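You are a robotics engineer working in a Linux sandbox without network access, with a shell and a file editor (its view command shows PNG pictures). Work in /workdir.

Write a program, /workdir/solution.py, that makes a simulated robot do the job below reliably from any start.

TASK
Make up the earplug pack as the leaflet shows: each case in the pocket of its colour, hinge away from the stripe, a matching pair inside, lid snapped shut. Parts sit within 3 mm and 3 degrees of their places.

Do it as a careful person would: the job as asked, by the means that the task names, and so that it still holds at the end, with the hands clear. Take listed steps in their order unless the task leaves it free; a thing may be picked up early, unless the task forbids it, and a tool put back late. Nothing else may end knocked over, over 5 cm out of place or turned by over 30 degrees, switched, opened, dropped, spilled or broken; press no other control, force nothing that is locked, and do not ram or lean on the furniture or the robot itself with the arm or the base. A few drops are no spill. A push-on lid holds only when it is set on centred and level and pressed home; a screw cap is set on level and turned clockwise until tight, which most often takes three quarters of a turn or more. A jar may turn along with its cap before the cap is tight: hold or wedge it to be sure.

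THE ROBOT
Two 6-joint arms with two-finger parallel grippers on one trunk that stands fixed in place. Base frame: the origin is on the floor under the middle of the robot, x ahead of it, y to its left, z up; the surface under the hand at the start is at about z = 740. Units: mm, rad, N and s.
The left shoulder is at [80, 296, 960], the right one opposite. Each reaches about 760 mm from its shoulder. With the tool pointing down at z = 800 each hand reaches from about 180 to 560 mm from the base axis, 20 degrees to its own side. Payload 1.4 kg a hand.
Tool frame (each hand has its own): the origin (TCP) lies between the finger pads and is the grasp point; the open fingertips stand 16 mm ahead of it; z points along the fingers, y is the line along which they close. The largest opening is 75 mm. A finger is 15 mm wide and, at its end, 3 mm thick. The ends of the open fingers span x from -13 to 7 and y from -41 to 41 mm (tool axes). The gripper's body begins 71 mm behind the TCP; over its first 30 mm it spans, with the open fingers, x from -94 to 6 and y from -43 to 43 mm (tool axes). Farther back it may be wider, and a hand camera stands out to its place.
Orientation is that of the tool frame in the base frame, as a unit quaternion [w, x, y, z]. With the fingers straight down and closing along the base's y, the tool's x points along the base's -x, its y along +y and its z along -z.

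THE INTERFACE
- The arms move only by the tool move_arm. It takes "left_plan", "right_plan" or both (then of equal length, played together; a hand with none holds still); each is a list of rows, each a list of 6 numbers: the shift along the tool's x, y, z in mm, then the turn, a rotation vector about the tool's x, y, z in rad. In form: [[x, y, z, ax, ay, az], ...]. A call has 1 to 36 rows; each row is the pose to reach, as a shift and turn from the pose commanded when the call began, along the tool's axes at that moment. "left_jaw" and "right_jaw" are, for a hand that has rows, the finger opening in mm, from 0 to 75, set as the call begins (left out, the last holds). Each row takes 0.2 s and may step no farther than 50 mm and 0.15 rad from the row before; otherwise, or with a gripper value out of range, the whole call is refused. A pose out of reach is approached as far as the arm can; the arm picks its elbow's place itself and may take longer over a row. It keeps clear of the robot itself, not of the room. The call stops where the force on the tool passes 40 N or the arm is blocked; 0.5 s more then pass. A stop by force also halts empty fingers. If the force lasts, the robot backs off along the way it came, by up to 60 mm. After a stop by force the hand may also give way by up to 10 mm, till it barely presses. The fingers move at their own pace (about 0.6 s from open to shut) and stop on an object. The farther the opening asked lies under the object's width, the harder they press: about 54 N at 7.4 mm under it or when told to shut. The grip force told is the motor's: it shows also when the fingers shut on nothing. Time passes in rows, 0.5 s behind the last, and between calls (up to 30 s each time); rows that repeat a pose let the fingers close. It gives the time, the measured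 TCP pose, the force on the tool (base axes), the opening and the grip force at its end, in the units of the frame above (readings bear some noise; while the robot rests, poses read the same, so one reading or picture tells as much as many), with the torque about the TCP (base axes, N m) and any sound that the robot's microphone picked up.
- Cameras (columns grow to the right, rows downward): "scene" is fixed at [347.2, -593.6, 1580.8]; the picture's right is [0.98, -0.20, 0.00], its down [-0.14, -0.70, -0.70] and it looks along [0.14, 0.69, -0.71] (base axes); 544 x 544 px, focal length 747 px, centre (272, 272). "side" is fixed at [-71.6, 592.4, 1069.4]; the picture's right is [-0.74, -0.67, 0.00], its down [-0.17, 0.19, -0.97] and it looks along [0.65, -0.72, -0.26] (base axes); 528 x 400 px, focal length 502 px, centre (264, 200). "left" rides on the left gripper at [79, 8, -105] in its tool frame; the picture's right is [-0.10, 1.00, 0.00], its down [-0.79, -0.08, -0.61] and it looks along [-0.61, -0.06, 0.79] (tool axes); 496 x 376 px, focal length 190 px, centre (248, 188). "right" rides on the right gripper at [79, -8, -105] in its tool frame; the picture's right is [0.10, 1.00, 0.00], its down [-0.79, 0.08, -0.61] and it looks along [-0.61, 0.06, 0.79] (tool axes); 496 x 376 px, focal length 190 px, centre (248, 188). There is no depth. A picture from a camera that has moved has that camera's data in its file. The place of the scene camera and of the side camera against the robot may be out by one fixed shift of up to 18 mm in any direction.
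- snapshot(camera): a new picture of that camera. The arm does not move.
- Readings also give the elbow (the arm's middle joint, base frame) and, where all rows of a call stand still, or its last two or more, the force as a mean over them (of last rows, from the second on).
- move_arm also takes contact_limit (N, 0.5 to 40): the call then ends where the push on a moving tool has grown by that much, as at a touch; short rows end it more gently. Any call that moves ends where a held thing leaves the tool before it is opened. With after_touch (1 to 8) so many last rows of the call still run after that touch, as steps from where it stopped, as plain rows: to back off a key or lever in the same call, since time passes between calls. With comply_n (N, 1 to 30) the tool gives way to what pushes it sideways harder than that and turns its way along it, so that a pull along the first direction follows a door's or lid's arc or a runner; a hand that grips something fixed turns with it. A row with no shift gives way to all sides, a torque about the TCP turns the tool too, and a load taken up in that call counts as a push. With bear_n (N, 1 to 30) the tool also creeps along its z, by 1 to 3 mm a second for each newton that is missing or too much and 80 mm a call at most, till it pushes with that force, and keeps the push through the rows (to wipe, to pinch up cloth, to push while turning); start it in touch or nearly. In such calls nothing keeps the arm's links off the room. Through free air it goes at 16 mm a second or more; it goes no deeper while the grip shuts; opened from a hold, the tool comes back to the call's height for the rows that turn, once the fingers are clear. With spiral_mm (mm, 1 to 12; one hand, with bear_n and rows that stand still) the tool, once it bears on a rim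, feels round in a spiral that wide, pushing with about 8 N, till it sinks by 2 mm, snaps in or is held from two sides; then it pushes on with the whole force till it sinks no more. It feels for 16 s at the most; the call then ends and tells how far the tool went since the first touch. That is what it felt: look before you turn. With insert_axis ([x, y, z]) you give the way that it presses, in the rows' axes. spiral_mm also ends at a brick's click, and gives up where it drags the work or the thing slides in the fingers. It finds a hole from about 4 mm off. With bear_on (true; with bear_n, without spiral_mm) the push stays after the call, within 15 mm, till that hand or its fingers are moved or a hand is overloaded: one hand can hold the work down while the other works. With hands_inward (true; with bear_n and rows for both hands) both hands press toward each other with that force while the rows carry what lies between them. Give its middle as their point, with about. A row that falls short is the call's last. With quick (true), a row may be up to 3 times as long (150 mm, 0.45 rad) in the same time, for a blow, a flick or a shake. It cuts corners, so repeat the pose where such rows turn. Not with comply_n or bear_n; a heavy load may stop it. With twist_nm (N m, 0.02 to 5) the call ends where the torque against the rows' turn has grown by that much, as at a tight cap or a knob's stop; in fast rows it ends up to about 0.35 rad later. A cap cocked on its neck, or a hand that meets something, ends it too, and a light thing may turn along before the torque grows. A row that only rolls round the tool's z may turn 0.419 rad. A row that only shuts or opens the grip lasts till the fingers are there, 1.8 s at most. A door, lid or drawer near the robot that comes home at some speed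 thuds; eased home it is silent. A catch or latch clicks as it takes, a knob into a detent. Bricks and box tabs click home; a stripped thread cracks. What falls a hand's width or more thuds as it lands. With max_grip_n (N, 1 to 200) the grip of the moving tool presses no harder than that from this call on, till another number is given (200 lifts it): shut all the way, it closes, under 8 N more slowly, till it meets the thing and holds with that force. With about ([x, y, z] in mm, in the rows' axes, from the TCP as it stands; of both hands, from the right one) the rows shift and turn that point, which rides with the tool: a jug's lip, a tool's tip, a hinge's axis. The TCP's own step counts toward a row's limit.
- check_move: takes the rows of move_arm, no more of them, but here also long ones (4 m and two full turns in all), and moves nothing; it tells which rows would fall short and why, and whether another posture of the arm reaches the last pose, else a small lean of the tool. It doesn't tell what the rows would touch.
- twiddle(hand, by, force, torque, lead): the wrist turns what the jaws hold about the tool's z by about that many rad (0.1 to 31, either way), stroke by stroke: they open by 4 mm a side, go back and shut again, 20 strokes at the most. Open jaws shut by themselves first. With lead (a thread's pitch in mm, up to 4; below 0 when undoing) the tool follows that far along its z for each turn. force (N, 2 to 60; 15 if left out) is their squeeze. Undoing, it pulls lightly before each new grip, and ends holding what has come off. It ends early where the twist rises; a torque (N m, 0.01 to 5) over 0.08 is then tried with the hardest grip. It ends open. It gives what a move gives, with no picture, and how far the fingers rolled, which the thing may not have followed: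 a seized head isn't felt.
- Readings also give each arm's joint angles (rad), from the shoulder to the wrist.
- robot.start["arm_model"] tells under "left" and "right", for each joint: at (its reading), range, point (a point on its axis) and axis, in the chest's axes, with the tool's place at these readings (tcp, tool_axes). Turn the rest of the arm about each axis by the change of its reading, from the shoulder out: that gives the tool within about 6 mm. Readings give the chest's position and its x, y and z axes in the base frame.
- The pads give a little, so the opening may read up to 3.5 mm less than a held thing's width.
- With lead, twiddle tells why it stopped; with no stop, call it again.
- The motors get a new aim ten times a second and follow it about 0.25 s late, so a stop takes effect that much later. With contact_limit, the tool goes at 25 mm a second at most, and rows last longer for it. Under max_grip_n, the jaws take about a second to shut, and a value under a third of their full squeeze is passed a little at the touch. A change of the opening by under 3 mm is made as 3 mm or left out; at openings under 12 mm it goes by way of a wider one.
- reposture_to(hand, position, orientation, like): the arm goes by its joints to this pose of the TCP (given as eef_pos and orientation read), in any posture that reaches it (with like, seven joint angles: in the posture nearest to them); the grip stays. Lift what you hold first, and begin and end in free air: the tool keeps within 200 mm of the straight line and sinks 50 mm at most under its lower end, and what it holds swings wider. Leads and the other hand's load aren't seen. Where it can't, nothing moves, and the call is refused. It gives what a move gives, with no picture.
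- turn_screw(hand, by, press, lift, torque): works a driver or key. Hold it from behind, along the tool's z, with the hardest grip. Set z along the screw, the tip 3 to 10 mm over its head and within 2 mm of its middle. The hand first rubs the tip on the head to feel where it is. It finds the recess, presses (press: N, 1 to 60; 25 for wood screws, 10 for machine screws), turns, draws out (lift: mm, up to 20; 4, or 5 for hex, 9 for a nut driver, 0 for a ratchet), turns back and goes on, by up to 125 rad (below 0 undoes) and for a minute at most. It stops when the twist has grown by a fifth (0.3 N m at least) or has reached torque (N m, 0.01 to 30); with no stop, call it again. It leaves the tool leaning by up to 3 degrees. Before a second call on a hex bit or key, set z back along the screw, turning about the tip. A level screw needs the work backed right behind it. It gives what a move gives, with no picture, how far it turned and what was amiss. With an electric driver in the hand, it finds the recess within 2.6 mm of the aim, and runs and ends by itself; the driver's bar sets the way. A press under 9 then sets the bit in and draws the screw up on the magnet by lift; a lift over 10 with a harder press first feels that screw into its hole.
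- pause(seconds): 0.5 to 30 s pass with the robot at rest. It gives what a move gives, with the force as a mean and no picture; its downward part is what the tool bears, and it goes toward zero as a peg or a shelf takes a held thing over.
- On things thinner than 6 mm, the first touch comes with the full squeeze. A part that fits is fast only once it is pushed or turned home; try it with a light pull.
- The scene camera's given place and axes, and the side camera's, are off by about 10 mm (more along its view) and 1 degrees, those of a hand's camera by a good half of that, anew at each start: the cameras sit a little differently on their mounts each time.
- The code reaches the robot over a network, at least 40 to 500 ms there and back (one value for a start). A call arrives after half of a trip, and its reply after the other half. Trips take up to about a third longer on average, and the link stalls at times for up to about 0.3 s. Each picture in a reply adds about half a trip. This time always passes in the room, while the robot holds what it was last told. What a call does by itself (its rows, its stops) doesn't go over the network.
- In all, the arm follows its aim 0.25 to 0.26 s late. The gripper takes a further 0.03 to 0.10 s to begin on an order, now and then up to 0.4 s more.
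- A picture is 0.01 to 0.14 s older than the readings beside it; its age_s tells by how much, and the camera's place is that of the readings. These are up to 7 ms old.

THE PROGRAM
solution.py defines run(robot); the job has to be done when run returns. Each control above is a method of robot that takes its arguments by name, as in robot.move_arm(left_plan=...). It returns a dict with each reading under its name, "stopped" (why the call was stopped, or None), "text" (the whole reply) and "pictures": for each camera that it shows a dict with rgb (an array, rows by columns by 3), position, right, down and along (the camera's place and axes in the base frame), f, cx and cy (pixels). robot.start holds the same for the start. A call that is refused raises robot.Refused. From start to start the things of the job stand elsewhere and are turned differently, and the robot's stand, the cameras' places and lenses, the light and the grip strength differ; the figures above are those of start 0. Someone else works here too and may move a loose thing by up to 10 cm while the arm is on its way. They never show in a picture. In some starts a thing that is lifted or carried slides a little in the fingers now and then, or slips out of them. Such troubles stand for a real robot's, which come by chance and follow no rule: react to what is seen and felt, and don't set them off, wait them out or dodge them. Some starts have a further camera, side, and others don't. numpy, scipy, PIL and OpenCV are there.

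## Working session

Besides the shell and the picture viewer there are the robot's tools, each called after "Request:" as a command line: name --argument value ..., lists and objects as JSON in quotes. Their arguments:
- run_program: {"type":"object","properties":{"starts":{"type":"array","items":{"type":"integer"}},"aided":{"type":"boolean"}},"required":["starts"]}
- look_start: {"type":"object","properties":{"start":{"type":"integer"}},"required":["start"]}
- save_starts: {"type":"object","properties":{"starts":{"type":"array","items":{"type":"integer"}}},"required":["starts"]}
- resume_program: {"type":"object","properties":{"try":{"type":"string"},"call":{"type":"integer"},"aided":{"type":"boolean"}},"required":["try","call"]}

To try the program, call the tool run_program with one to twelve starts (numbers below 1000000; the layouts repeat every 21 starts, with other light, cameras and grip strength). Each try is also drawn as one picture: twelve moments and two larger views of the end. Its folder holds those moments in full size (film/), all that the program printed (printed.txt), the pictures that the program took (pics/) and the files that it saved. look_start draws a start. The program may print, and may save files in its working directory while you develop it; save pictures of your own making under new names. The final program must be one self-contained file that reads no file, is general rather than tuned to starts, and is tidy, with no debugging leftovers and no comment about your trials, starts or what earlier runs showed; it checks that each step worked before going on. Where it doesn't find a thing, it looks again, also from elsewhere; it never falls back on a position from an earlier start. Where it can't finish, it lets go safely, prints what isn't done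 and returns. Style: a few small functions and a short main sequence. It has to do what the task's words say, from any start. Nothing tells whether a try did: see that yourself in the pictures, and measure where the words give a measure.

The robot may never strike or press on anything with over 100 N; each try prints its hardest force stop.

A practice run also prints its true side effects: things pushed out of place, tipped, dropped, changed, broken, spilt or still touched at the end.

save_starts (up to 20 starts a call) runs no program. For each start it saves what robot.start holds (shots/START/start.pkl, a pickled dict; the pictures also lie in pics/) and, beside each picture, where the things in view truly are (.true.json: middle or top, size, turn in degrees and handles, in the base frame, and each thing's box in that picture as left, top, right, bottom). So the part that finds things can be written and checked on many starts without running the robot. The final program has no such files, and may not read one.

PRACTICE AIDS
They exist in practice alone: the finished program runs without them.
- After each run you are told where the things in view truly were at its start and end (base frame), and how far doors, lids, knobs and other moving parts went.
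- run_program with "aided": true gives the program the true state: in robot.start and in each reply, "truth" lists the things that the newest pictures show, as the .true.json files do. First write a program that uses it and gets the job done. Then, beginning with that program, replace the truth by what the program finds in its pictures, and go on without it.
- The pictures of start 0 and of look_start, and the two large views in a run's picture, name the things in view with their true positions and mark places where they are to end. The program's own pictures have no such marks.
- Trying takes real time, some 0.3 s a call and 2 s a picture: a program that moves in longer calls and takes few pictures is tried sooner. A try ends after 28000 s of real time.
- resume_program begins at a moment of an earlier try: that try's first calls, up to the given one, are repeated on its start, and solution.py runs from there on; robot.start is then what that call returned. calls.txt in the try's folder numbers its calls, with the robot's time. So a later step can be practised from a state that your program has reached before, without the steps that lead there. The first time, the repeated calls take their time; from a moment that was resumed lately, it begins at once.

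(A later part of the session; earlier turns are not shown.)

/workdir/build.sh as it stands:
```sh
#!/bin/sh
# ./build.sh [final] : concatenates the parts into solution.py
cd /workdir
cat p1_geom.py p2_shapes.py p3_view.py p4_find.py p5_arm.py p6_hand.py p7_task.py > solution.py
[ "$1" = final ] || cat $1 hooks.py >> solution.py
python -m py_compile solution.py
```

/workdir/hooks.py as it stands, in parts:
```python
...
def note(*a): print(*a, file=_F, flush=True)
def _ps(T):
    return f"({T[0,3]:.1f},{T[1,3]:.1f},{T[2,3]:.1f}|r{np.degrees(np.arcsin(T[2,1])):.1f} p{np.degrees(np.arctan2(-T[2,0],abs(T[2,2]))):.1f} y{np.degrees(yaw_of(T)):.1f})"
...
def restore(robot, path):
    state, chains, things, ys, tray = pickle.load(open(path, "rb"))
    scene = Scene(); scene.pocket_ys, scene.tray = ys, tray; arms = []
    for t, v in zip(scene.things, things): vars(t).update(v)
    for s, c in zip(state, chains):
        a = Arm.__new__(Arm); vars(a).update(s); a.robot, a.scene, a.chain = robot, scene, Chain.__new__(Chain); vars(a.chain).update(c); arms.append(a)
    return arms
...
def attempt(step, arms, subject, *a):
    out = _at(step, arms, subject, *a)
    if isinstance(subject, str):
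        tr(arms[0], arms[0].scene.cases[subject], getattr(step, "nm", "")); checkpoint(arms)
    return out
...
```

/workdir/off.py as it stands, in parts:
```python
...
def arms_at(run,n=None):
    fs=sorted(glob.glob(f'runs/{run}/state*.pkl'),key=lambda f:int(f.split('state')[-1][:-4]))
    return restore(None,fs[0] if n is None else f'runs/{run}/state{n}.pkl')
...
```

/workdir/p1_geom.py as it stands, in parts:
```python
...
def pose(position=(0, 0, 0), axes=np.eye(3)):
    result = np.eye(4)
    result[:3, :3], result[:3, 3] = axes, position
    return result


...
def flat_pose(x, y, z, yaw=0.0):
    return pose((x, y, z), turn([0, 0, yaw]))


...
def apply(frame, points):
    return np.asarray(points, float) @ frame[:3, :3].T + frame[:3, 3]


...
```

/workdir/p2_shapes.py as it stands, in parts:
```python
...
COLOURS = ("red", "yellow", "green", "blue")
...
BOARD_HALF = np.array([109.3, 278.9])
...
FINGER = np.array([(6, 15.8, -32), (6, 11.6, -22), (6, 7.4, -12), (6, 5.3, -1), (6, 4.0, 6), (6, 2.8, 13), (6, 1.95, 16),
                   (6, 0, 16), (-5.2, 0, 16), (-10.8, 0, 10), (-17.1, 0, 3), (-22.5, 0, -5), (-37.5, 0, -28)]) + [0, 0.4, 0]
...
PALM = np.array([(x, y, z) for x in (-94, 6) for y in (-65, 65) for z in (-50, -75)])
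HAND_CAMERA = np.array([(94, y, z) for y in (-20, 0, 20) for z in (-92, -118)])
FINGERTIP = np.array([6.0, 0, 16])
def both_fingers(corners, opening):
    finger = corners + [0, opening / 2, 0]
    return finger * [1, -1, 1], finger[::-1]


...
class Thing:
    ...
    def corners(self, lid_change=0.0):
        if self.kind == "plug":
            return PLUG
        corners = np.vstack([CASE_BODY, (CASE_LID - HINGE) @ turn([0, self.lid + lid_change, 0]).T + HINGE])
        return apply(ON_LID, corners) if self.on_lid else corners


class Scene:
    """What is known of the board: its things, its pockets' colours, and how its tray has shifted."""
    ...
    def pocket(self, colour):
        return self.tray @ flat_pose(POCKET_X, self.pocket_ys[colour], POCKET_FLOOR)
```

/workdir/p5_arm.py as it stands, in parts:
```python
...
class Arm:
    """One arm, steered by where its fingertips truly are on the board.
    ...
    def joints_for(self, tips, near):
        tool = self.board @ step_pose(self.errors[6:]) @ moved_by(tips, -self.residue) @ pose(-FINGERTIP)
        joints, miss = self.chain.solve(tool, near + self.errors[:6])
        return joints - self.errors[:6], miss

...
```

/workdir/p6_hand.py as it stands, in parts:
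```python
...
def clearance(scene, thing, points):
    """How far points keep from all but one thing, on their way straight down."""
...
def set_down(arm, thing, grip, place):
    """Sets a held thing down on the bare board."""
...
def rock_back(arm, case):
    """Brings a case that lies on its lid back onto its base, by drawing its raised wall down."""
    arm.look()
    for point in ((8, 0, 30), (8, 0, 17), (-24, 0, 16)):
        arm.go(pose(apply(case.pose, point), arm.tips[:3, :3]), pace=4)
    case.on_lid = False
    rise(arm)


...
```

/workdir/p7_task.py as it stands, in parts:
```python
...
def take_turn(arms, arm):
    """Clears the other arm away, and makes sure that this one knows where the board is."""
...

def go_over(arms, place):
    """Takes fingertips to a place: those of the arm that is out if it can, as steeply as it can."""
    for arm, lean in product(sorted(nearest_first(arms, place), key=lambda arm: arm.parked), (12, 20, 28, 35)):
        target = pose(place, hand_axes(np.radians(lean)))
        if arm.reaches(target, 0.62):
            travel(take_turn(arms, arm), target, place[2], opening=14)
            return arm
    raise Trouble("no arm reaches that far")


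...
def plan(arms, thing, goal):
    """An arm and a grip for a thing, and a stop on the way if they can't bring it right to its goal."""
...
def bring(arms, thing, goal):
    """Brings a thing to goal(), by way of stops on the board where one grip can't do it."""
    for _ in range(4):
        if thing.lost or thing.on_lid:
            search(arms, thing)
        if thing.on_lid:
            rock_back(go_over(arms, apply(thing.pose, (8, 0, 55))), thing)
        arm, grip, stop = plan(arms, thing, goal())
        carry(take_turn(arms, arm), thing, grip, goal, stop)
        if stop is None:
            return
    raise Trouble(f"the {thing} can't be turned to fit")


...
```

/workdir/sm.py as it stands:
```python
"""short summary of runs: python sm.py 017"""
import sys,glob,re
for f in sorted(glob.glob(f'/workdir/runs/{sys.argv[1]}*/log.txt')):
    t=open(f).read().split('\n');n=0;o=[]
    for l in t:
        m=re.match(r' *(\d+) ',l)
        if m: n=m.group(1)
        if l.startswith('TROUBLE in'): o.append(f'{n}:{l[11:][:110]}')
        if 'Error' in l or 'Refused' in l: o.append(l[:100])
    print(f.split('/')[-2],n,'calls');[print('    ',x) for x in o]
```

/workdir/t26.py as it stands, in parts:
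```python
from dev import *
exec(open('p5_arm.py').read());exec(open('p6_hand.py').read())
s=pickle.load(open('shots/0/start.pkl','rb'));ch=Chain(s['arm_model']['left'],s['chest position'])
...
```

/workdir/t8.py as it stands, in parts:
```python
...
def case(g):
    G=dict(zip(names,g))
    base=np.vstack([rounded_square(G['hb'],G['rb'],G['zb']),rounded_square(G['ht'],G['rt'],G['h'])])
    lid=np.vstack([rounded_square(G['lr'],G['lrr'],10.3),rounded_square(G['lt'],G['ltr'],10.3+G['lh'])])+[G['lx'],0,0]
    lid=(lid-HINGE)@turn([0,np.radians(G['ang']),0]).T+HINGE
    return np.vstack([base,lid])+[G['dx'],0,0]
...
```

Request:
run_program --starts '[1040,1022,28,22]' --aided true

```text
start 1040: the program ran to its end; ended at 15 s after 8 calls; force stops 0; side effects: none; picture: runs/039_start1040/film.png
truly, at the start (base frame, mm): tinted case middle [535.0, 195.0, 756.0], turned -90.0 degrees; silicone plug middle [438.0, -78.0, 766.0], turned -90.0 degrees; silicone plug middle [438.0, 186.0, 766.0], turned -90.0 degrees; tinted case middle [535.0, -205.0, 756.0], turned -90.0 degrees; silicone plug middle [438.0, 90.0, 766.0], turned -90.0 degrees; silicone plug middle [438.0, -174.0, 766.0], turned -90.0 degrees; tinted case middle [535.0, 265.0, 756.0], turned -90.0 degrees; silicone plug middle [438.0, 138.0, 766.0], turned -90.0 degrees; silicone plug middle [438.0, -30.0, 766.0], turned -90.0 degrees; tinted case middle [535.0, -135.0, 756.0], turned -90.0 degrees; silicone plug middle [438.0, -126.0, 766.0], turned -90.0 degrees; silicone plug middle [438.0, 234.0, 766.0], turned -90.0 degrees; yellow pyjama top middle [479.0, -615.0, 769.0], its own corners (two of the hem, then the upper outer ends) [[417.0, -598.0, 742.0], [446.0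, -686.0, 742.0], [477.0, -713.0, 741.0], [436.0, -533.0, 741.0]], the middle of its top edge [579.0, -637.0, 753.0], 21% lying open; green case lid middle [571.0, 265.0, 767.0], turned to 146.3 degrees (shut 0.0, open 170.0); yellow case lid middle [571.0, -205.0, 767.0], turned to 146.3 degrees (shut 0.0, open 170.0)
truly, at the end (base frame, mm): tinted case middle [535.0, 195.0, 756.0], turned -90.0 degrees; silicone plug middle [438.0, -78.0, 766.0], turned -90.0 degrees; silicone plug middle [438.0, 186.0, 766.0], turned -90.0 degrees; tinted case middle [535.0, -205.0, 756.0], turned -90.0 degrees; silicone plug middle [438.0, 90.0, 766.0], turned -90.0 degrees; silicone plug middle [438.0, -174.0, 766.0], turned -90.0 degrees; tinted case middle [535.0, 265.0, 756.0], turned -90.0 degrees; silicone plug middle [438.0, 138.0, 766.0], turned -90.0 degrees; silicone plug middle [438.0, -30.0, 766.0], turned -90.0 degrees; tinted case middle [535.0, -135.0, 756.0], turned -90.0 degrees; silicone plug middle [438.0, -126.0, 766.0], turned -90.0 degrees; silicone plug middle [438.0, 234.0, 766.0], turned -90.0 degrees; red case lid middle [571.0, 195.0, 767.0], turned to 146.3 degrees (shut 0.0, open 170.0); green case lid middle [571.0, 265.0, 767.0], turned to 146.3 degrees (shut 0.0, open 170.0); earplug board middle [510.0, 30.0, 751.0], turned -90.0 degrees; pack tray middle [540.0, 30.0, 755.0], turned -90.0 degrees
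truly, parts that move: green case lid turns from 0 (shut) to 170 (open) degrees: 146.3 at the start, 146.3 to 146.3 on the way, 146.3 at the end; yellow case lid turns from 0 (shut) to 170 (open) degrees: 146.3 at the start, 146.3 to 146.3 on the way, 146.3 at the end; blue case lid turns from 0 (shut) to 170 (open) degrees: 146.3 at the start, 146.3 to 146.3 on the way, 146.3 at the end; red case lid turns from 0 (shut) to 170 (open) degrees: 146.3 at the start, 146.3 to 146.3 on the way, 146.3 at the end
{_ps(t.pose)} {m:.2f}", "ON LID" * t.on_lid)
                                                                                                                                                                        ~~~~~~~~~^~~~~~~~~~
TypeError: can't multiply sequence by non-int of type 'numpy.bool'

start 1022: the program ran to its end; ended at 14 s after 8 calls; force stops 0; side effects: none; picture: runs/039_start1022/film.png
truly, at the start (base frame, mm): tinted case middle [535.0, 195.0, 756.0], turned -90.0 degrees; silicone plug middle [438.0, -78.0, 766.0], turned -90.0 degrees; silicone plug middle [438.0, 186.0, 766.0], turned -90.0 degrees; tinted case middle [535.0, -205.0, 756.0], turned -90.0 degrees; silicone plug middle [438.0, 90.0, 766.0], turned -90.0 degrees; silicone plug middle [438.0, -174.0, 766.0], turned -90.0 degrees; tinted case middle [535.0, 265.0, 756.0], turned -90.0 degrees; silicone plug middle [438.0, 138.0, 766.0], turned -90.0 degrees; silicone plug middle [438.0, -30.0, 766.0], turned -90.0 degrees; tinted case middle [535.0, -135.0, 756.0], turned -90.0 degrees; silicone plug middle [438.0, -126.0, 766.0], turned -90.0 degrees; silicone plug middle [438.0, 234.0, 766.0], turned -90.0 degrees; blue case lid middle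 [571.0, -135.0, 767.0], turned to 146.3 degrees (shut 0.0, open 170.0); earplug board middle [510.0, 30.0, 751.0], turned -90.0 degrees; yellow case lid middle [571.0, -205.0, 767.0], turned to 146.3 degrees (shut 0.0, open 170.0); pack tray middle [540.0, 30.0, 755.0], turned -90.0 degrees
truly, at the end (base frame, mm): tinted case middle [535.0, 195.0, 756.0], turned -90.0 degrees; silicone plug middle [438.0, -78.0, 766.0], turned -90.0 degrees; silicone plug middle [438.0, 186.0, 766.0], turned -90.0 degrees; tinted case middle [535.0, -205.0, 756.0], turned -90.0 degrees; silicone plug middle [438.0, 90.0, 766.0], turned -90.0 degrees; silicone plug middle [438.0, -174.0, 766.0], turned -90.0 degrees; tinted case middle [535.0, 265.0, 756.0], turned -90.0 degrees; silicone plug middle [438.0, 138.0, 766.0], turned -90.0 degrees; silicone plug middle [438.0, -30.0, 766.0], turned -90.0 degrees; tinted case middle [535.0, -135.0, 756.0], turned -90.0 degrees; silicone plug middle [438.0, -126.0, 766.0], turned -90.0 degrees; silicone plug middle [438.0, 234.0, 766.0], turned -90.0 degrees; red case lid middle [571.0, 195.0, 767.0], turned to 146.3 degrees (shut 0.0, open 170.0); green case lid middle [571.0, 265.0, 767.0], turned to 146.3 degrees (shut 0.0, open 170.0); earplug board middle [510.0, 30.0, 751.0], turned -90.0 degrees; pack tray middle [540.0, 30.0, 755.0], turned -90.0 degrees
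truly, parts that move: blue case lid turns from 0 (shut) to 170 (open) degrees: 146.3 at the start, 146.3 to 146.3 on the way, 146.3 at the end; yellow case lid turns from 0 (shut) to 170 (open) degrees: 146.3 at the start, 146.3 to 146.3 on the way, 146.3 at the end; green case lid turns from 0 (shut) to 170 (open) degrees: 146.3 at the start, 146.3 to 146.3 on the way, 146.3 at the end; red case lid turns from 0 (shut) to 170 (open) degrees: 146.3 at the start, 146.3 to 146.3 on the way, 146.3 at the end
{_ps(t.pose)} {m:.2f}", "ON LID" * t.on_lid)
                                                                                                                                                                        ~~~~~~~~~^~~~~~~~~~
TypeError: can't multiply sequence by non-int of type 'numpy.bool'

start 28: the program ran to its end; ended at 13 s after 8 calls; force stops 0; side effects: none; picture: runs/039_start28/film.png
truly, at the start (base frame, mm): tinted case middle [535.0, 195.0, 756.0], turned -90.0 degrees; silicone plug middle [438.0, -78.0, 766.0], turned -90.0 degrees; silicone plug middle [438.0, 186.0, 766.0], turned -90.0 degrees; tinted case middle [535.0, -205.0, 756.0], turned -90.0 degrees; silicone plug middle [438.0, 90.0, 766.0], turned -90.0 degrees; silicone plug middle [438.0, -174.0, 766.0], turned -90.0 degrees; tinted case middle [535.0, 265.0, 756.0], turned -90.0 degrees; silicone plug middle [438.0, 138.0, 766.0], turned -90.0 degrees; silicone plug middle [438.0, -30.0, 766.0], turned -90.0 degrees; tinted case middle [535.0, -135.0, 756.0], turned -90.0 degrees; silicone plug middle [438.0, -126.0, 766.0], turned -90.0 degrees; silicone plug middle [438.0, 234.0, 766.0], turned -90.0 degrees; yellow pyjama top middle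 [479.0, -617.0, 769.0], its own corners (two of the hem, then the upper outer ends) [[417.0, -598.0, 742.0], [446.0, -686.0, 742.0], [476.0, -713.0, 741.0], [438.0, -533.0, 741.0]], the middle of its top edge [580.0, -636.0, 742.0], 21% lying open; folded pyjama top middle [648.0, -489.0, 782.0], turned 75.0 degrees; folded pyjama top middle [641.0, -487.0, 761.0], turned 74.0 degrees; yellow case lid middle [571.0, -205.0, 767.0], turned to 146.3 degrees (shut 0.0, open 170.0)
truly, at the end (base frame, mm): tinted case middle [535.0, 195.0, 756.0], turned -90.0 degrees; silicone plug middle [438.0, -78.0, 766.0], turned -90.0 degrees; silicone plug middle [438.0, 186.0, 766.0], turned -90.0 degrees; tinted case middle [535.0, -205.0, 756.0], turned -90.0 degrees; silicone plug middle [438.0, 90.0, 766.0], turned -90.0 degrees; silicone plug middle [438.0, -174.0, 766.0], turned -90.0 degrees; tinted case middle [535.0, 265.0, 756.0], turned -90.0 degrees; silicone plug middle [438.0, 138.0, 766.0], turned -90.0 degrees; silicone plug middle [438.0, -30.0, 766.0], turned -90.0 degrees; tinted case middle [535.0, -135.0, 756.0], turned -90.0 degrees; silicone plug middle [438.0, -126.0, 766.0], turned -90.0 degrees; silicone plug middle [438.0, 234.0, 766.0], turned -90.0 degrees; red case lid middle [571.0, 195.0, 767.0], turned to 146.3 degrees (shut 0.0, open 170.0); green case lid middle [571.0, 265.0, 767.0], turned to 146.3 degrees (shut 0.0, open 170.0); earplug board middle [510.0, 30.0, 751.0], turned -90.0 degrees; pack tray middle [540.0, 30.0, 755.0], turned -90.0 degrees
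truly, parts that move: yellow case lid turns from 0 (shut) to 170 (open) degrees: 146.3 at the start, 146.3 to 146.3 on the way, 146.3 at the end; blue case lid turns from 0 (shut) to 170 (open) degrees: 146.3 at the start, 146.3 to 146.3 on the way, 146.3 at the end; red case lid turns from 0 (shut) to 170 (open) degrees: 146.3 at the start, 146.3 to 146.3 on the way, 146.3 at the end; green case lid turns from 0 (shut) to 170 (open) degrees: 146.3 at the start, 146.3 to 146.3 on the way, 146.3 at the end
{_ps(t.pose)} {m:.2f}", "ON LID" * t.on_lid)
                                                                                                                                                                        ~~~~~~~~~^~~~~~~~~~
TypeError: can't multiply sequence by non-int of type 'numpy.bool'

start 22: the program ran to its end; ended at 11 s after 8 calls; force stops 0; side effects: none; picture: runs/039_start22/film.png
truly, at the start (base frame, mm): tinted case middle [535.0, 145.0, 756.0], turned -90.0 degrees; silicone plug middle [438.0, -128.0, 766.0], turned -90.0 degrees; silicone plug middle [438.0, 136.0, 766.0], turned -90.0 degrees; tinted case middle [535.0, -255.0, 756.0], turned -90.0 degrees; silicone plug middle [438.0, 40.0, 766.0], turned -90.0 degrees; silicone plug middle [438.0, -224.0, 766.0], turned -90.0 degrees; tinted case middle [535.0, 215.0, 756.0], turned -90.0 degrees; silicone plug middle [438.0, 88.0, 766.0], turned -90.0 degrees; silicone plug middle [438.0, -80.0, 766.0], turned -90.0 degrees; tinted case middle [535.0, -185.0, 756.0], turned -90.0 degrees; silicone plug middle [438.0, -176.0, 766.0], turned -90.0 degrees; silicone plug middle [438.0, 184.0, 766.0], turned -90.0 degrees; yellow pyjama top middle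 [479.0, -666.0, 768.0], its own corners (two of the hem, then the upper outer ends) [[417.0, -648.0, 742.0], [446.0, -736.0, 742.0], [476.0, -763.0, 741.0], [436.0, -583.0, 741.0]], the middle of its top edge [582.0, -689.0, 754.0], 21% lying open; red case lid middle [571.0, 145.0, 767.0], turned to 146.3 degrees (shut 0.0, open 170.0); green case lid middle [571.0, 215.0, 767.0], turned to 146.3 degrees (shut 0.0, open 170.0); earplug board middle [510.0, -20.0, 751.0], turned -90.0 degrees
truly, at the end (base frame, mm): tinted case middle [535.0, 145.0, 756.0], turned -90.0 degrees; silicone plug middle [438.0, -128.0, 766.0], turned -90.0 degrees; silicone plug middle [438.0, 136.0, 766.0], turned -90.0 degrees; tinted case middle [535.0, -255.0, 756.0], turned -90.0 degrees; silicone plug middle [438.0, 40.0, 766.0], turned -90.0 degrees; silicone plug middle [438.0, -224.0, 766.0], turned -90.0 degrees; tinted case middle [535.0, 215.0, 756.0], turned -90.0 degrees; silicone plug middle [438.0, 88.0, 766.0], turned -90.0 degrees; silicone plug middle [438.0, -80.0, 766.0], turned -90.0 degrees; tinted case middle [535.0, -185.0, 756.0], turned -90.0 degrees; silicone plug middle [438.0, -176.0, 766.0], turned -90.0 degrees; silicone plug middle [438.0, 184.0, 766.0], turned -90.0 degrees; red case lid middle [571.0, 145.0, 767.0], turned to 146.3 degrees (shut 0.0, open 170.0); green case lid middle [571.0, 215.0, 767.0], turned to 146.3 degrees (shut 0.0, open 170.0); earplug board middle [510.0, -20.0, 751.0], turned -90.0 degrees; pack tray middle [540.0, -20.0, 755.0], turned -90.0 degrees
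truly, parts that move: red case lid turns from 0 (shut) to 170 (open) degrees: 146.3 at the start, 146.3 to 146.3 on the way, 146.3 at the end; green case lid turns from 0 (shut) to 170 (open) degrees: 146.3 at the start, 146.3 to 146.3 on the way, 146.3 at the end; yellow case lid turns from 0 (shut) to 170 (open) degrees: 146.3 at the start, 146.3 to 146.3 on the way, 146.3 at the end; blue case lid turns from 0 (shut) to 170 (open) degrees: 146.3 at the start, 146.3 to 146.3 on the way, 146.3 at the end
{_ps(t.pose)} {m:.2f}", "ON LID" * t.on_lid)
                                                                                                                                                                        ~~~~~~~~~^~~~~~~~~~
TypeError: can't multiply sequence by non-int of type 'numpy.bool'
```

```bash
cd /workdir && sed -i 's/"ON LID" \* t.on_lid/"ON LID" if t.on_lid else ""/' hooks.py && ./build.sh
```

```text
(no output)
```

Request:
run_program --starts '[1040]' --aided true

```text
start 1040: the program ran to its end; ended at 914 s after 498 calls; force stops 0; side effects: none; picture: runs/040_start1040/film.png
truly, at the start (base frame, mm): tinted case middle [535.0, 195.0, 756.0], turned -90.0 degrees; silicone plug middle [438.0, -78.0, 766.0], turned -90.0 degrees; silicone plug middle [438.0, 186.0, 766.0], turned -90.0 degrees; tinted case middle [535.0, -205.0, 756.0], turned -90.0 degrees; silicone plug middle [438.0, 90.0, 766.0], turned -90.0 degrees; silicone plug middle [438.0, -174.0, 766.0], turned -90.0 degrees; tinted case middle [535.0, 265.0, 756.0], turned -90.0 degrees; silicone plug middle [438.0, 138.0, 766.0], turned -90.0 degrees; silicone plug middle [438.0, -30.0, 766.0], turned -90.0 degrees; tinted case middle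 [535.0, -135.0, 756.0], turned -90.0 degrees; silicone plug middle [438.0, -126.0, 766.0], turned -90.0 degrees; silicone plug middle [438.0, 234.0, 766.0], turned -90.0 degrees; yellow pyjama top middle [479.0, -615.0, 769.0], its own corners (two of the hem, then the upper outer ends) [[417.0, -598.0, 742.0], [446.0, -686.0, 742.0], [477.0, -713.0, 741.0], [436.0, -533.0, 741.0]], the middle of its top edge [579.0, -637.0, 753.0], 21% lying open; green case lid middle [571.0, 265.0, 767.0], turned to 146.3 degrees (shut 0.0, open 170.0); yellow case lid middle [571.0, -205.0, 767.0], turned to 146.3 degrees (shut 0.0, open 170.0)
truly, at the end (base frame, mm): tinted case middle [545.0, 112.0, 760.0], turned -90.0 degrees; silicone plug middle [546.0, 106.0, 763.0], turned -88.0 degrees; silicone plug middle [548.0, 119.0, 763.0], turned -91.0 degrees; tinted case middle [545.0, 58.0, 760.0], turned -90.0 degrees; silicone plug middle [547.0, 67.0, 763.0], turned -88.0 degrees; silicone plug middle [548.0, 52.0, 763.0], turned -90.0 degrees; tinted case middle [543.0, 4.0, 760.0], turned -90.0 degrees; silicone plug middle [541.0, 13.0, 763.0], turned 95.0 degrees; silicone plug middle [543.0, -1.0, 763.0], turned -83.0 degrees; tinted case middle [544.0, -51.0, 760.0], turned -90.0 degrees; silicone plug middle [543.0, -59.0, 763.0], turned -94.0 degrees; silicone plug middle [541.0, -44.0, 763.0], turned -91.0 degrees; red case lid middle [545.0, 112.0, 770.0], turned to -0.0 degrees (shut 0.0, open 170.0); yellow pyjama top middle [479.0, -615.0, 769.0], its own corners (two of the hem, then the upper outer ends) [[417.0, -598.0, 742.0], [446.0, -686.0, 742.0], [477.0, -713.0, 741.0], [436.0, -533.0, 741.0]], the middle of its top edge [579.0, -637.0, 753.0],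 21% lying open; blue case lid middle [544.0, -51.0, 770.0], turned to -0.0 degrees (shut 0.0, open 170.0); yellow case lid middle [545.0, 58.0, 770.0], turned to -0.0 degrees (shut 0.0, open 170.0)
truly, parts that move: green case lid turns from 0 (shut) to 170 (open) degrees: 146.3 at the start, -0 to 148.1 on the way, -0 at the end; yellow case lid turns from 0 (shut) to 170 (open) degrees: 146.3 at the start, -0 to 147.9 on the way, -0 at the end; blue case lid turns from 0 (shut) to 170 (open) degrees: 146.3 at the start, -0 to 148 on the way, -0 at the end; red case lid turns from 0 (shut) to 170 (open) degrees: 146.3 at the start, -0 to 147.8 on the way, -0 at the end
The red case is done.
The yellow case is done.
The green case is done.
The blue case is done.
```

```bash
cd /workdir && python sm.py 040; sed -n '/SEAT_CASE red/,/^PUT/p' runs/040_start1040/log.txt | head -48 | cut -c1-150; grep " TR " runs/040_start1040/log.txt | grep green | cut -c1-220
```

```text
040_start1040 498 calls
SEAT_CASE red
  17 r 15r (-161.8,-354.9,180.3|r0.0 p10.1 y-0.0) dq[-500 -600  574  104 -124 -482] miss[ 1  9 -5 -2  1  0] w75.0 F[-1  0  1] 
PICK left red case
  18 l 18r (22.9,167.2,47.2|r0.1 p28.1 y-0.6) dq[ 376  550 -178 -678  133  391] miss[ 3  3  4 -6 -2  1] w47.1 F[ 0 -1  0] 
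  19 look (23.0,168.4,46.6|r-0.0 p28.0 y-0.5) jump[ 0.1  1.2 -0.6] sh 0.96 chi 1.3 tray[-0.1 -0.1] c0.8
       red case (25.3,165.3,-0.0|r-0.0 p-0.0 y-0.5) d[ 0.3 -0.2 -0. ] lid 147 sh 0.93 ov 0.91 TRUE [ 25.  165.   -0.2] t0 y0
  20 l 9r (22.4,164.8,8.1|r0.2 p28.2 y-0.3) dq[   8   78   40 -118    4    6] miss[-3  2 -2  2 -8 -5] w47.1 F[ 2  0 -1] 
  21 look (22.8,164.7,8.0|r0.3 p28.2 y-0.3) jump[ 0.4 -0.1 -0.1] sh 0.93 chi 0.9 tray[-0.  -0.2] c0.5
       red case (25.2,165.6,-0.0|r-0.0 p-0.0 y-1.0) d[-0.1  0.3 -0. ] lid 147 sh 0.83 ov 0.89 TRUE [ 25.  165.   -0.2] t0 y0
  22 l 6r (21.8,165.0,7.6|r0.1 p27.9 y-0.7) dq[ -6   0   0   9 -15  -9] miss[-4  0  0  5 -8 -2] w47.1 F[-1  1  0] 
  23 look (21.9,164.2,7.7|r0.2 p27.9 y-0.9) jump[ 0.2 -0.8  0.1] sh 0.94 chi 0.8 tray[ 0.  -0.2] c0.5
       red case (25.2,165.8,-0.0|r-0.0 p-0.0 y-1.3) d[0.  0.2 0. ] lid 147 sh 0.81 ov 0.89 TRUE [ 25.  165.   -0.2] t0 y0
  24 l 6r (21.1,164.1,7.4|r-0.5 p27.6 y-1.2) dq[ -7   0   0   6 -11  -6] miss[-2  0  0  3  5 -1] w47.1 F[0 0 0] 
  25 look (21.2,164.5,7.4|r-0.5 p27.6 y-1.2) jump[ 0.1  0.4 -0. ] sh 0.93 chi 0.4 tray[ 0.1 -0.2] c0.6
       red case (25.1,165.7,-0.0|r-0.0 p-0.0 y-1.0) d[-0.1 -0.1 -0. ] lid 147 sh 0.80 ov 0.89 TRUE [ 25.  165.   -0.2] t0 y0
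  26 l 6r (21.2,164.5,7.4|r-0.5 p27.6 y-1.2) dq[0 0 0 0 0 0] miss[0 0 0 0 0 0] w34.1 F[ 1 -1  0] 
PUT left red case
SEAT_CASE red
 117 r 17r (-160.0,-353.3,180.2|r0.0 p10.2 y0.1) dq[-469 -968 1042  -56  -89 -465] miss[-5  4  0 -2  0 -4] w14.3 F[-1  0  0] 
PICK left red plug
 118 l 16r (-82.3,156.7,45.1|r0.2 p27.8 y-1.8) dq[ 465  251  308 -862  164  450] miss[-2  3 -2 -4 -2  0] w21.1 F[-1  0  1] 
 119 look (-80.7,157.9,45.3|r0.2 p27.8 y-1.6) jump[1.6 1.2 0.2] sh 0.89 chi 1.4 tray[0.1 0.1] c1.0
       red plug (-71.5,156.0,14.5|r0.0 p0.0 y-0.8) d[ 0.7 -0.2  0. ] lid 147 sh 1.00 ov 0.76 TRUE [-72. 156.  15.] t0 y0
 120 l 8r (-79.8,155.6,16.9|r-0.0 p28.0 y-0.7) dq[   5   84   32 -118    6   18] miss[ -1   5   4 -10  -1  -3] w21.1 F[-1  0  0] 
 121 look (-79.2,155.8,17.1|r-0.0 p28.0 y-0.6) jump[0.5 0.2 0.2] sh 0.82 chi 1.7 tray[0.3 0.1] c0.5
 122 l 6r (-80.7,156.9,14.1|r0.0 p27.5 y-0.3) dq[0 9 0 0 0 2] miss[ 2  1  0 -1  0 -2] w21.1 F[-1  0  0] 
 123 look (-80.8,156.2,13.9|r-0.0 p27.5 y-0.4) jump[-0.1 -0.8 -0.2] sh 0.80 chi 1.1 tray[0.4 0. ] c1.0
 124 l 6r (-81.0,155.4,13.9|r-0.0 p27.5 y-0.5) dq[0 0 0 0 0 0] miss[-2  0  0  0  0  0] w10.5 F[0 0 0] 
PUT left red plug
SEAT_CASE red
PLAN_LID red case
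 416 r 19r (-162.2,-355.0,179.9|r-0.3 p10.0 y-0.1) dq[-559 -907  899  277 -231 -513] miss[-2  8 -6 -2 -6 -3] w13.6 F[-1  1  1] 
 417 l 23r (105.8,82.4,63.7|r-0.1 p33.9 y-0.3) dq[ 493  881 -836 -437  223  488] miss[ 0  3 -7  4  5  4] w13.6 F[-4  2  0] 
 418 look (106.0,83.9,63.0|r-0.1 p33.8 y-0.1) jump[ 0.1  1.5 -0.7] sh 0.97 chi 2.0 tray[0.3 0.3] c0.9
 419 l 9r (105.9,84.4,21.0|r0.1 p33.6 y0.1) dq[   2   57   49 -108    4    2] miss[ 2 -2 -7  2  2  0] w13.6 F[-4  1  0] 
 420 look (106.1,83.4,22.0|r-0.1 p33.7 y-0.0) jump[ 0.2 -0.9  1. ] sh 0.97 chi 0.7 tray[-0.1  0.3] c0.8
 421 l 6r (104.7,84.7,11.0|r0.3 p33.7 y0.2) dq[  2  12  10 -26   4   1] miss[  1   0 -12   6  -3   0] w13.6 F[-1  0 -1] 
 422 look (104.0,83.9,10.7|r0.3 p33.6 y0.1) jump[-0.8 -0.7 -0.2] sh 0.93 chi 1.3 tray[-0.2  0.3] c0.7
 423 l 6r (105.9,83.2,12.6|r0.0 p34.2 y0.1) dq[ 0 -5  0 -8  0  0] miss[ 0  0 -7  6  0  0] w13.6 F[ 6 -2 -1] 
 424 look (105.0,83.5,11.5|r0.1 p34.1 y0.1) jump[-0.9  0.3 -1. ] sh 0.98 chi 1.8 tray[-0.2  0.3] c0.7
 425 l 6r (105.1,83.5,14.2|r0.0 p34.2 y0.1) dq[ 0 -5  0  0  0  0] miss[ 0  2 -4  0  0  0] w13.6 F[ 4 -1  0] 
 426 look (106.2,83.0,15.5|r-0.1 p34.4 y0.1) jump[ 1.1 -0.4  1.3] sh 0.95 chi 0.8 tray[-0.2  0.3] c0.6
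 427 l 30r (30.8,83.2,23.4|r-0.0 p34.6 y0.2) dq[  59 -283  514 -213   28   51] miss[ 1  2  1  7 -5  0] w13.6 F[0 0 1] 
 428 l 10r (31.2,84.2,22.1|r0.0 p34.5 y0.3) dq[0 0 0 0 0 0] miss[ 2 -4  2  0  0  0] w13.6 F[-4  2  0] {'heard': 'click'}
 429 l 7r (33.8,83.0,29.1|r-0.3 p35.3 y0.3) dq[  0 -16   0   0   0   0] miss[ 0 -2  0  1  0  0] w13.6 F[ 2 -2  0] 
 430 l 8r (25.9,84.0,57.3|r-0.3 p35.1 y0.5) dq[  7 -78  13  66   4   6] miss[ 2 -1  4 -7  0 -1] w13.6 F[ 4 -2  1] 
INSPECT red case
 431 l 13r (10.0,127.8,56.0|r0.1 p12.1 y0.1) dq[-129  236 -506  640 -177  -77] miss[ 0  2  0 -1 -2 -2] w13.6 F[ 0 -1  0] 
  TR seat_case green f [-26.8 -45.5  51.2] lid 146.7 case [ 35. -27.   9.] 0.0 0 tray [30.  0.] 0.0
  TR fill_case green f [-190.1  341.1  175.1] lid 147.9 case [ 34. -26.   9.] 0.0 0 tray [30.  1.] 0.0 P[-3.  9.  3.]185,109 P[ 0. -5.  3.]4,0
  TR shut_case green f [-24.1 -48.2  55.2] lid -0.0 case [ 33. -26.   9.] 0.0 0 tray [29.  1.] 0.0 P[-2.  9.  3.]185,107 P[ 0. -5.  3.]7,0
  TR confirm_case green f [-25.2 -50.4  54.7] lid -0.0 case [ 33. -26.   9.] 0.0 0 tray [29.  1.] 0.0 P[-2.  9.  3.]185,107 P[ 0. -5.  3.]7,0
```

```bash
cd /workdir && cat e20.py | head -40; ls runs/038_start1040/*.pkl
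```

```text
# drop tests on the bare board
SETTINGS = {"G": (9, -8.5, 1.5, 8), "H": (4, -6, 1.5, 8), "I": (0, -3.5, 1.5, 8), "J": (4, -6, 2.3, 8), "K": (0, -3.5, 2.3, 8), "L": (7, -8.5, 0.7, 8)}
def true_plug(near):
    T = _T["truth"]; b = _T["board"]
    u = min((u for u in T if u["name"] == "silicone plug"), key=lambda u: np.linalg.norm(u["centre"] - b - near))
    return [*(u["centre"] - b), u["yaw"] + 90, u["tilt"]]
def run(robot):
    scene = Scene(); arms = [Arm(robot, "left", scene), Arm(robot, "right", scene)]
    for arm in arms: attempt(survey, arms, arm)
    arm = nearest_first(arms, (0, 0, 0))[0]; take_turn(arms, arm)
    plug = min((t for t in scene.things if t.kind == "plug"), key=lambda t: abs(t.pose[1, 3] - 60 * arm.sign))
    rows = []; names = list(SETTINGS); rng = np.random.default_rng(int(robot.start["left_eef_pos"][0] * 10))
    for k in range(60):
        name = names[k % 6]; nose, gx, gz, squeeze = SETTINGS[name]
        try:
            if plug.lost: search(arms, plug)
            grip = pick(arm, plug, replace(GRIPS["plug"], squeeze=squeeze, pose=pose((gx, 0, gz), hand_axes(np.radians(28)))))
            rise(arm, 30); held = look_at_held(arm, plug, grip); w = arm.opening
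            target = at_height(flat_pose(-38, 0, 0) @ pose(axes=turn([0, np.radians(nose), 0])) @ held, 9.7)
            arm.go(shifted(target, [0, 0, 10]), pace=8); arm.look()
            for _ in range(3):
                arm.lower(arm.tips[2, 3] - 9.7); arm.look()
                if arm.tips[2, 3] < 10.6: break
            a = true_plug(arm.tips[:3, 3]); tips = arm.tips
            arm.set_fingers(14); arm.lower(-8); rise(arm, 40); plug.pose = flat_pose(-40, 0, PLUG_RADIUS)
            sight(arm.look(), plug, scene); b = true_plug(tips[:3, 3])
            rows.append((name, tips, held, w, a, b, plug.pose))
        except Trouble as e:
            note("TROUBLE", name, e); rows.append((name, str(e))); plug.lost = True; arm.set_fingers(21); rise(arm)
        pickle.dump(rows, open("drops.pkl", "wb"))
runs/038_start1040/log.pkl
runs/038_start1040/state19.pkl
runs/038_start1040/state198.pkl
runs/038_start1040/state266.pkl
runs/038_start1040/state352.pkl
runs/038_start1040/state369.pkl
runs/038_start1040/state390.pkl
runs/038_start1040/state405.pkl
runs/038_start1040/state418.pkl
runs/038_start1040/state422.pkl
runs/038_start1040/state426.pkl
runs/038_start1040/state431.pkl
runs/038_start1040/state48.pkl
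runs/038_start1040/state71.pkl
runs/038_start1040/state97.pkl
```

```bash
cd /workdir && cat > e21.py <<'E'
def run(robot):
    arms = restore(robot, "/workdir/runs/038_start1040/state19.pkl")
    arms[0].scene.cases["red"].lost = True
    print(attempt(seat_case, arms, "red"))
E
./build.sh e21.py
```

```text
(no output)
```

Request:
resume_program --try "038_start1040" --call 19 --aided true

```text
start 1040: the program ran to its end; ended at 95 s after 31 calls; force stops 0; side effects: none; picture: runs/041_start1040/film.png
truly, at the start (base frame, mm): tinted case middle [535.0, 195.0, 756.0], turned -90.0 degrees; silicone plug middle [438.0, -78.0, 766.0], turned -90.0 degrees; silicone plug middle [438.0, 186.0, 766.0], turned -90.0 degrees; tinted case middle [535.0, -205.0, 756.0], turned -90.0 degrees; silicone plug middle [438.0, 90.0, 766.0], turned -90.0 degrees; silicone plug middle [438.0, -174.0, 766.0], turned -90.0 degrees; tinted case middle [535.0, 265.0, 756.0], turned -90.0 degrees; silicone plug middle [438.0, 138.0, 766.0], turned -90.0 degrees; silicone plug middle [438.0, -30.0, 766.0], turned -90.0 degrees; tinted case middle [535.0, -135.0, 756.0], turned -90.0 degrees; silicone plug middle [438.0, -126.0, 766.0], turned -90.0 degrees; silicone plug middle [438.0, 234.0, 766.0], turned -90.0 degrees; yellow pyjama top middle [479.0, -615.0, 769.0], its own corners (two of the hem, then the upper outer ends) [[417.0, -598.0, 742.0], [446.0, -686.0, 742.0], [477.0, -713.0, 741.0], [436.0, -533.0, 741.0]], the middle of its top edge [579.0, -637.0, 753.0], 21% lying open; green case lid middle [571.0, 265.0, 767.0], turned to 146.3 degrees (shut 0.0, open 170.0); yellow case lid middle [571.0, -205.0, 767.0], turned to 146.3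 degrees (shut 0.0, open 170.0)
truly, at the end (base frame, mm): tinted case middle [545.0, 113.0, 760.0], turned -90.0 degrees; silicone plug middle [438.0, -78.0, 766.0], turned -90.0 degrees; silicone plug middle [438.0, 186.0, 766.0], turned -90.0 degrees; tinted case middle [535.0, -205.0, 756.0], turned -90.0 degrees; silicone plug middle [438.0, 90.0, 766.0], turned -90.0 degrees; silicone plug middle [438.0, -174.0, 766.0], turned -90.0 degrees; tinted case middle [535.0, 265.0, 756.0], turned -90.0 degrees; silicone plug middle [438.0, 138.0, 766.0], turned -90.0 degrees; silicone plug middle [438.0, -30.0, 766.0], turned -90.0 degrees; tinted case middle [535.0, -135.0, 756.0], turned -90.0 degrees; silicone plug middle [438.0, -126.0, 766.0], turned -90.0 degrees; silicone plug middle [438.0, 234.0, 766.0], turned -90.0 degrees; pack tray middle [540.0, 30.0, 755.0], turned -90.0 degrees; earplug board middle [510.0, 30.0, 751.0], turned -90.0 degrees; red case lid middle [580.0, 113.0, 771.0], turned to 147.1 degrees (shut 0.0, open 170.0); blue case lid middle [571.0, -135.0, 767.0], turned to 146.4 degrees (shut 0.0, open 170.0)
truly, parts that move: green case lid turns from 0 (shut) to 170 (open) degrees: 146.3 at the start, 146.3 to 146.4 on the way, 146.4 at the end; yellow case lid turns from 0 (shut) to 170 (open) degrees: 146.3 at the start, 146.3 to 146.3 on the way, 146.3 at the end; blue case lid turns from 0 (shut) to 170 (open) degrees: 146.3 at the start, 146.3 to 146.4 on the way, 146.4 at the end; red case lid turns from 0 (shut) to 170 (open) degrees: 146.3 at the start, 146.3 to 147.1 on the way, 147.1 at the end
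None
```

```bash
cd /workdir && head -32 runs/041_start1040/log.txt | cut -c1-150; python - <<'E'
import re,glob
# moves seen
for f in sorted(glob.glob('/workdir/runs/0[23]*/log.txt')):
    T=open(f).read().split('\n')
    for i,l in enumerate(T):
        if 'has moved' in l and 'TROUBLE' in l: print(f[14:28],l[16:],[x.strip()[:60] for x in T[i-2:i] if 'spot' in x])
E
```

```text
SEAT_CASE red
SEARCH red case
   1 l 9r (38.6,68.5,53.8|r-0.1 p19.8 y-0.0) dq[ 166  322 -658  491   25  172] miss[-3 -1 -2  0  2 -3] w13.9 F[ 4 -2  0] 
   2 look (38.5,67.7,54.4|r0.0 p19.9 y-0.2) jump[-0.2 -0.8  0.6] sh 0.94 chi 1.4 tray[-0.1 -0.1] c0.5
       spot red case (78.4,159.0,0.0|r-0.0 p-0.0 y15.9) 0.79 ON LID
       spot red case (78.4,159.0,0.0|r-0.0 p-0.0 y15.9) 0.79 ON LID
   3 l 10r (85.4,161.1,54.1|r0.1 p19.8 y0.0) dq[-198  101 -194   72  -63 -185] miss[-1 -4  4 -5  0 -1] w13.9 F[-8  2 -1] 
ROCK_BACK left red case
   4 look (84.7,162.2,53.6|r-0.1 p19.7 y0.1) jump[-0.8  1.1 -0.4] sh 0.97 chi 1.2 tray[-0. -0.] c0.4
   5 l 10r (85.3,162.1,29.8|r-0.1 p19.7 y0.1) dq[  1  28  39 -67   0   1] miss[  1   8 -17  10   0   1] w13.9 F[-2  1  0] 
   6 l 8r (83.3,162.7,11.5|r0.0 p19.2 y0.2) dq[  1  20  12 -32   0   1] miss[  1  -3 -15   8  -1   1] w13.9 F[-8  2 -2] 
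   7 l 12r (54.7,154.3,13.9|r0.2 p18.9 y0.2) dq[  31 -144  263 -117   10   29] miss[ 3 -5  2 -3 -1  2] w13.9 F[ 7 -1  1] 
   8 l 8r (55.7,154.8,44.8|r0.1 p18.9 y0.3) dq[  0 -41 -49  90   0   0] miss[ 2 -2  3  1  2  0] w13.9 F[ 5 -1  1] 
PICK left red case
   9 l 11r (74.7,157.6,43.3|r0.1 p28.0 y15.8) dq[  18  -57  136 -189  160  252] miss[-2  0 -7  6 -1  1] w47.1 F[0 0 0] 
  10 look (74.9,158.1,43.5|r0.0 p28.0 y15.9) jump[0.2 0.5 0.2] sh 0.98 chi 1.0 tray[-0.2 -0.1] c0.6
       red case (79.9,160.6,0.0|r-0.0 p0.0 y14.1) d[1.5 1.6 0. ] lid 147 sh 0.86 ov 0.88 TRUE [ 80.  161.   -0.2] t0 y15
  11 l 9r (76.5,159.6,7.2|r0.1 p27.8 y14.1) dq[  -7   60   39 -106  -16  -34] miss[-1 -2  4 -5  0  1] w47.1 F[-4  1  0] 
  12 look (76.6,157.4,7.3|r0.1 p27.9 y13.9) jump[ 0.1 -2.2  0.1] sh 0.97 chi 1.8 tray[-0.2 -0.2] c1.0
       red case (80.0,160.3,0.0|r-0.0 p0.0 y15.1) d[ 0.1 -0.3  0. ] lid 147 sh 0.89 ov 0.86 TRUE [ 80.  161.   -0.2] t0 y15
  13 l 6r (77.2,159.3,7.1|r-0.6 p27.7 y14.7) dq[ -9   0   0   0 -11  13] miss[-1  0  0  0 -1  1] w47.1 F[3 0 1] 
  14 look (77.5,159.9,7.1|r-0.7 p27.7 y14.8) jump[ 0.3  0.6 -0. ] sh 0.97 chi 0.8 tray[-0.1 -0. ] c0.6
       red case (80.1,160.1,0.0|r-0.0 p0.0 y15.2) d[ 0.1 -0.1  0. ] lid 147 sh 0.86 ov 0.86 TRUE [ 80.  161.   -0.2] t0 y15
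  15 l 6r (77.4,159.4,7.1|r-0.7 p27.7 y14.7) dq[0 0 0 0 0 0] miss[-1  0  0  0  0  0] w34.1 F[0 0 0] 
PUT left red case
  16 l 8r (75.5,159.9,43.4|r-0.7 p27.8 y14.7) dq[  0 -59 -47 106   0   0] miss[  0   9 -24  17   0   0] w34.1 F[-4  1 -1] 
  17 l 10r (35.5,80.1,42.0|r-0.3 p28.1 y-0.1) dq[ 162  -88  163 -101  -32  -93] miss[ -1 -13  14  -8   2  -1] w34.1 F[ 5 -3  0] 
  18 look (34.4,81.4,40.4|r-0.0 p27.8 y-0.2) jump[-1.1  1.3 -1.6] sh 0.97 chi 1.9 tray[-0.1 -0. ] c0.5
       red case (37.0,81.4,33.5|r0.0 p0.2 y-0.4) d[-0.  -0.   0.2] lid 147 sh 0.86 ov 0.80 TRUE [37.  82.  33.8] t1 y0
  19 l 7r (35.2,81.6,17.7|r-0.2 p28.4 y0.3) dq[  1  23  51 -91   4   7] miss[  1 -10  11  -9   0   0] w34.1 F[0 0 0] 
  20 look (35.9,81.1,18.5|r-0.3 p28.5 y0.4) jump[ 0.7 -0.5  0.8] sh 0.94 chi 0.4 tray[-0.  -0.1] c0.7
       red case (38.5,81.0,11.6|r-0.3 p-0.5 y0.1) d[-0.  -0.   0.2] lid 147 sh 0.85 ov 0.70 TRUE [38.  81.  11.8] t1 y0
023_start9/log the green case has moved []
023_start9/log the green case has moved ['spot green case (71.5,-7.9,-0.0|r0.0 p-0.0 y-118.0) 0.63']
024_start20/lo the yellow case has moved ['spot yellow case (-27.3,-248.0,0.0|r-0.0 p-0.0 y10.6) 0.82']
025_start22/lo the blue case has moved ['spot blue case (45.1,-231.3,-0.0|r-0.0 p0.0 y140.2) 0.72']
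025_start28/lo the red case has moved ['spot red case (82.4,140.5,-0.0|r0.0 p0.0 y74.8) 0.86']
027_start25/lo the green case has moved ['spot green case (-37.1,230.6,0.0|r-0.0 p0.0 y-7.0) 0.76']
027_start25/lo Trouble('the green case has moved') ['spot green case (-37.1,230.6,0.0|r-0.0 p0.0 y-7.0) 0.76']
035_start1015/ the red case has moved ['spot red case (60.3,195.2,0.0|r0.0 p0.0 y-57.6) 0.83']
038_start1034/ the blue case has moved ['spot blue case (19.0,-240.6,0.0|r-0.0 p0.0 y103.9) 0.82']
038_start1040/ the red case has moved ['spot red case (137.2,170.3,-11.0|r0.0 p-0.0 y-160.1) 0.69']
```

```bash
cd /workdir && python - <<'E'
def sub(f,a,b):
    s=open(f).read(); assert s.count(a)==1,(f,a,s.count(a)); open(f,'w').write(s.replace(a,b))
sub('p7_task.py','def go_over(arms, place):','def go_over(arms, place, leans=(12, 20, 28, 35)):')
sub('p7_task.py','key=lambda arm: arm.parked), (12, 20, 28, 35)):','key=lambda arm: arm.parked), leans):')
sub('p7_task.py','apply(thing.pose, (8, 0, 55))), thing)','apply(thing.pose, (8, 0, 55)), (35, 43)), thing)')
sub('p6_hand.py','((8, 0, 30), (8, 0, 17), (-24, 0, 16))','((8, 0, 30), (8, 0, 18), (-24, 0, 16))')
E
cat t41.py
```

```text
from off import *
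import time
from off import _ps
A=arms_at('025_start28');sc=A[0].scene
for t in sc.things: print(t,t.pose[:3,3].round(),t.lost,t.placed,end='; ')
print()
def show(t,goal):
    t0=time.time()
    try: a,g,s=plan(A,t,goal);o=f"{a.side[0]} w{g.width} {_ps(g.pose)} stop {None if s is None else _ps(s)}"
    except Trouble as e: o=str(e)
    print(t,_ps(t.pose),o,f'{time.time()-t0:.1f}s')
c=sc.cases['red'];c.lost=False
for p in [(25,165,0),(82,141,75),(90,260,90),(90,200,135),(90,200,180),(90,-200,-90),(90,-150,120),(25,135,0),(-30,165,0),(-30,0,90)]:
    c.pose=flat_pose(p[0],p[1],0,np.radians(p[2]));show(c,sc.pocket('red'))
c.pose=sc.pocket('red')
for k in COLOURS:
    for t in sc.plugs[k]: show(t,free_slot(sc,k))
```

```bash
cd /workdir && cat off.py; cat > t61.py <<'E'
"""offline: plan for randomly moved cases"""
from off import *
from off import _ps
from multiprocessing import Pool
HOME=dict(red=165,green=235,blue=-165,yellow=-235)
def job(a):
    run,seed=a;rng=np.random.default_rng(seed);A=arms_at(run);sc=A[0].scene
    k=rng.integers(4)
    for i,c in enumerate(COLOURS):
        t=sc.cases[c];t.lost=False;t.pose=sc.pocket(c) if i<k else flat_pose(25,HOME[c],0)
    t=sc.cases[COLOURS[k]]
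    while 1:
        d,th,yaw=rng.uniform(45,95),rng.uniform(0,6.28),rng.uniform(-3.14,3.14)
        t.pose=flat_pose(25+d*np.cos(th),HOME[t.colour]+d*np.sin(th),0,yaw)
        if (np.abs(apply(t.pose,(14,0,0))[:2])<BOARD_HALF-3).all() and (np.abs(t.pose[:2,3])<BOARD_HALF-5).all() and clearance(sc,t,apply(t.pose,t.corners()))>0.5: break
    p=_ps(t.pose);steps=[]
    try:
        for _ in range(4):
            arm,g,s=plan(A,t,sc.pocket(t.colour))
            hand=np.vstack(both_fingers(FINGER,g.ready)+(PALM,HAND_CAMERA))-FINGERTIP
            steps.append((g.width,round(clearance(sc,t,apply(t.pose@g.pose,hand)),1),round(arm.joints_for(t.pose@g.pose,np.array([0,.6,1.5,.7,1.57,0]))[0][2],2)))
            if s is None: return run,t.colour,p,steps,None
            t.pose=s
        return run,t.colour,p,steps,'many'
    except Trouble as e: return run,t.colour,p,steps,str(e)
R=Pool(2).map(job,[(r,s*7+i) for i,r in enumerate(['038_start1029','038_start1030','038_start1032','038_start1033']) for s in range(int(sys.argv[1]))])
print(len(R),'fail',sum(r[4] is not None for r in R),'wall',sum(any(s[0]<5 for s in r[3]) for r in R),'steps',np.bincount([len(r[3]) for r in R]),'tight',sum(any(s[1]<0 for s in r[3]) for r in R),'straight',sum(any(s[2]<.62 for s in r[3]) for r in R))
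for r in R:
    if r[4] or any(s[1]<0 for s in r[3]): print(*r)
E
./build.sh; time python t61.py 50
```

```text
"""offline arms from a checkpoint"""
import os,sys
os.chdir('/tmp');src=open('/workdir/solution.py').read();exec(compile(src,'solution.py','exec'));os.chdir('/workdir')
import glob
def arms_at(run,n=None):
    fs=sorted(glob.glob(f'runs/{run}/state*.pkl'),key=lambda f:int(f.split('state')[-1][:-4]))
    return restore(None,fs[0] if n is None else f'runs/{run}/state{n}.pkl')
def elbow(a,T):
    j,m=a.joints_for(T,np.array([0,0.6,1.5,0.7,1.57,0]));return j[2] if m<.5 else 0
200 fail 1 wall 80 steps [  1  76 121   2] tight 1 straight 0
038_start1032 red (-13.3,218.5,0.0|r0.0 p0.0 y-156.9) [(1.0, -2.1, np.float64(1.52)), (34.3, 5.9, np.float64(1.29))] None
038_start1032 red (74.7,181.0,0.0|r0.0 p0.0 y-173.9) [] no arm reaches the red case
real	1m39.303s
user	3m0.842s
sys	0m0.162s
```

```bash
cd /workdir
cat > e22.py <<'E'
# scatter the cases with the robot, forget, seat them
def scatter(arms, case, rng):
    scene, home = arms[0].scene, case.pose
    while True:
        d, th, yaw = rng.uniform(45, 95), rng.uniform(0, 6.28), rng.uniform(-3.14, 3.14)
        case.pose = far = flat_pose(home[0, 3] + d * np.cos(th), home[1, 3] + d * np.sin(th), 0, yaw)
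        if not ((np.abs(apply(far, (14, 0, 0))[:2]) < BOARD_HALF - 8).all() and (np.abs(far[:2, 3]) < BOARD_HALF - 10).all() and clearance(scene, case, apply(far, case.corners() - [0, 0, 4])) > 3): continue
        steps = []
        try:
            for _ in range(4):
                arm, grip, stop = plan(arms, case, home)
                steps.append((arm, grip, case.pose))
                if stop is None: break
                case.pose = stop
            break
        except Trouble: pass
    case.pose, case.lost = home, False
    note("SCATTER", _ps(far))
    for arm, grip, place in steps[::-1]:
        set_down(take_turn(arms, arm), case, pick(arm, case, grip), place)
    case.pose = home
    note("SCATTERED")
def run(robot):
    scene = Scene(); arms = [Arm(robot, "left", scene), Arm(robot, "right", scene)]
    for arm in arms: attempt(survey, arms, arm)
    rng = np.random.default_rng(int(robot.start["left_eef_pos"][0] * 10))
    for colour in COLOURS:
        try: scatter(arms, scene.cases[colour], rng)
        except Trouble as e: note("scatter failed", e)
        print(attempt(seat_case, arms, colour), end=" ")
E
./build.sh e22.py && python - <<'E'
import os;os.chdir('/workdir')
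from off import *
A=arms_at('038_start1032');sc=A[0].scene
pick=lambda a,t,g:g;set_down=lambda a,t,g,p:print(a.side,g.width,p[:2,3]);take_turn=lambda A,a:a
import off;off.pick,off.set_down,off.take_turn=pick,set_down,take_turn
scatter(A,sc.cases['yellow'],np.random.default_rng(3))
E
```

```text
right 34.3 [ -43.9 -181.1]
```

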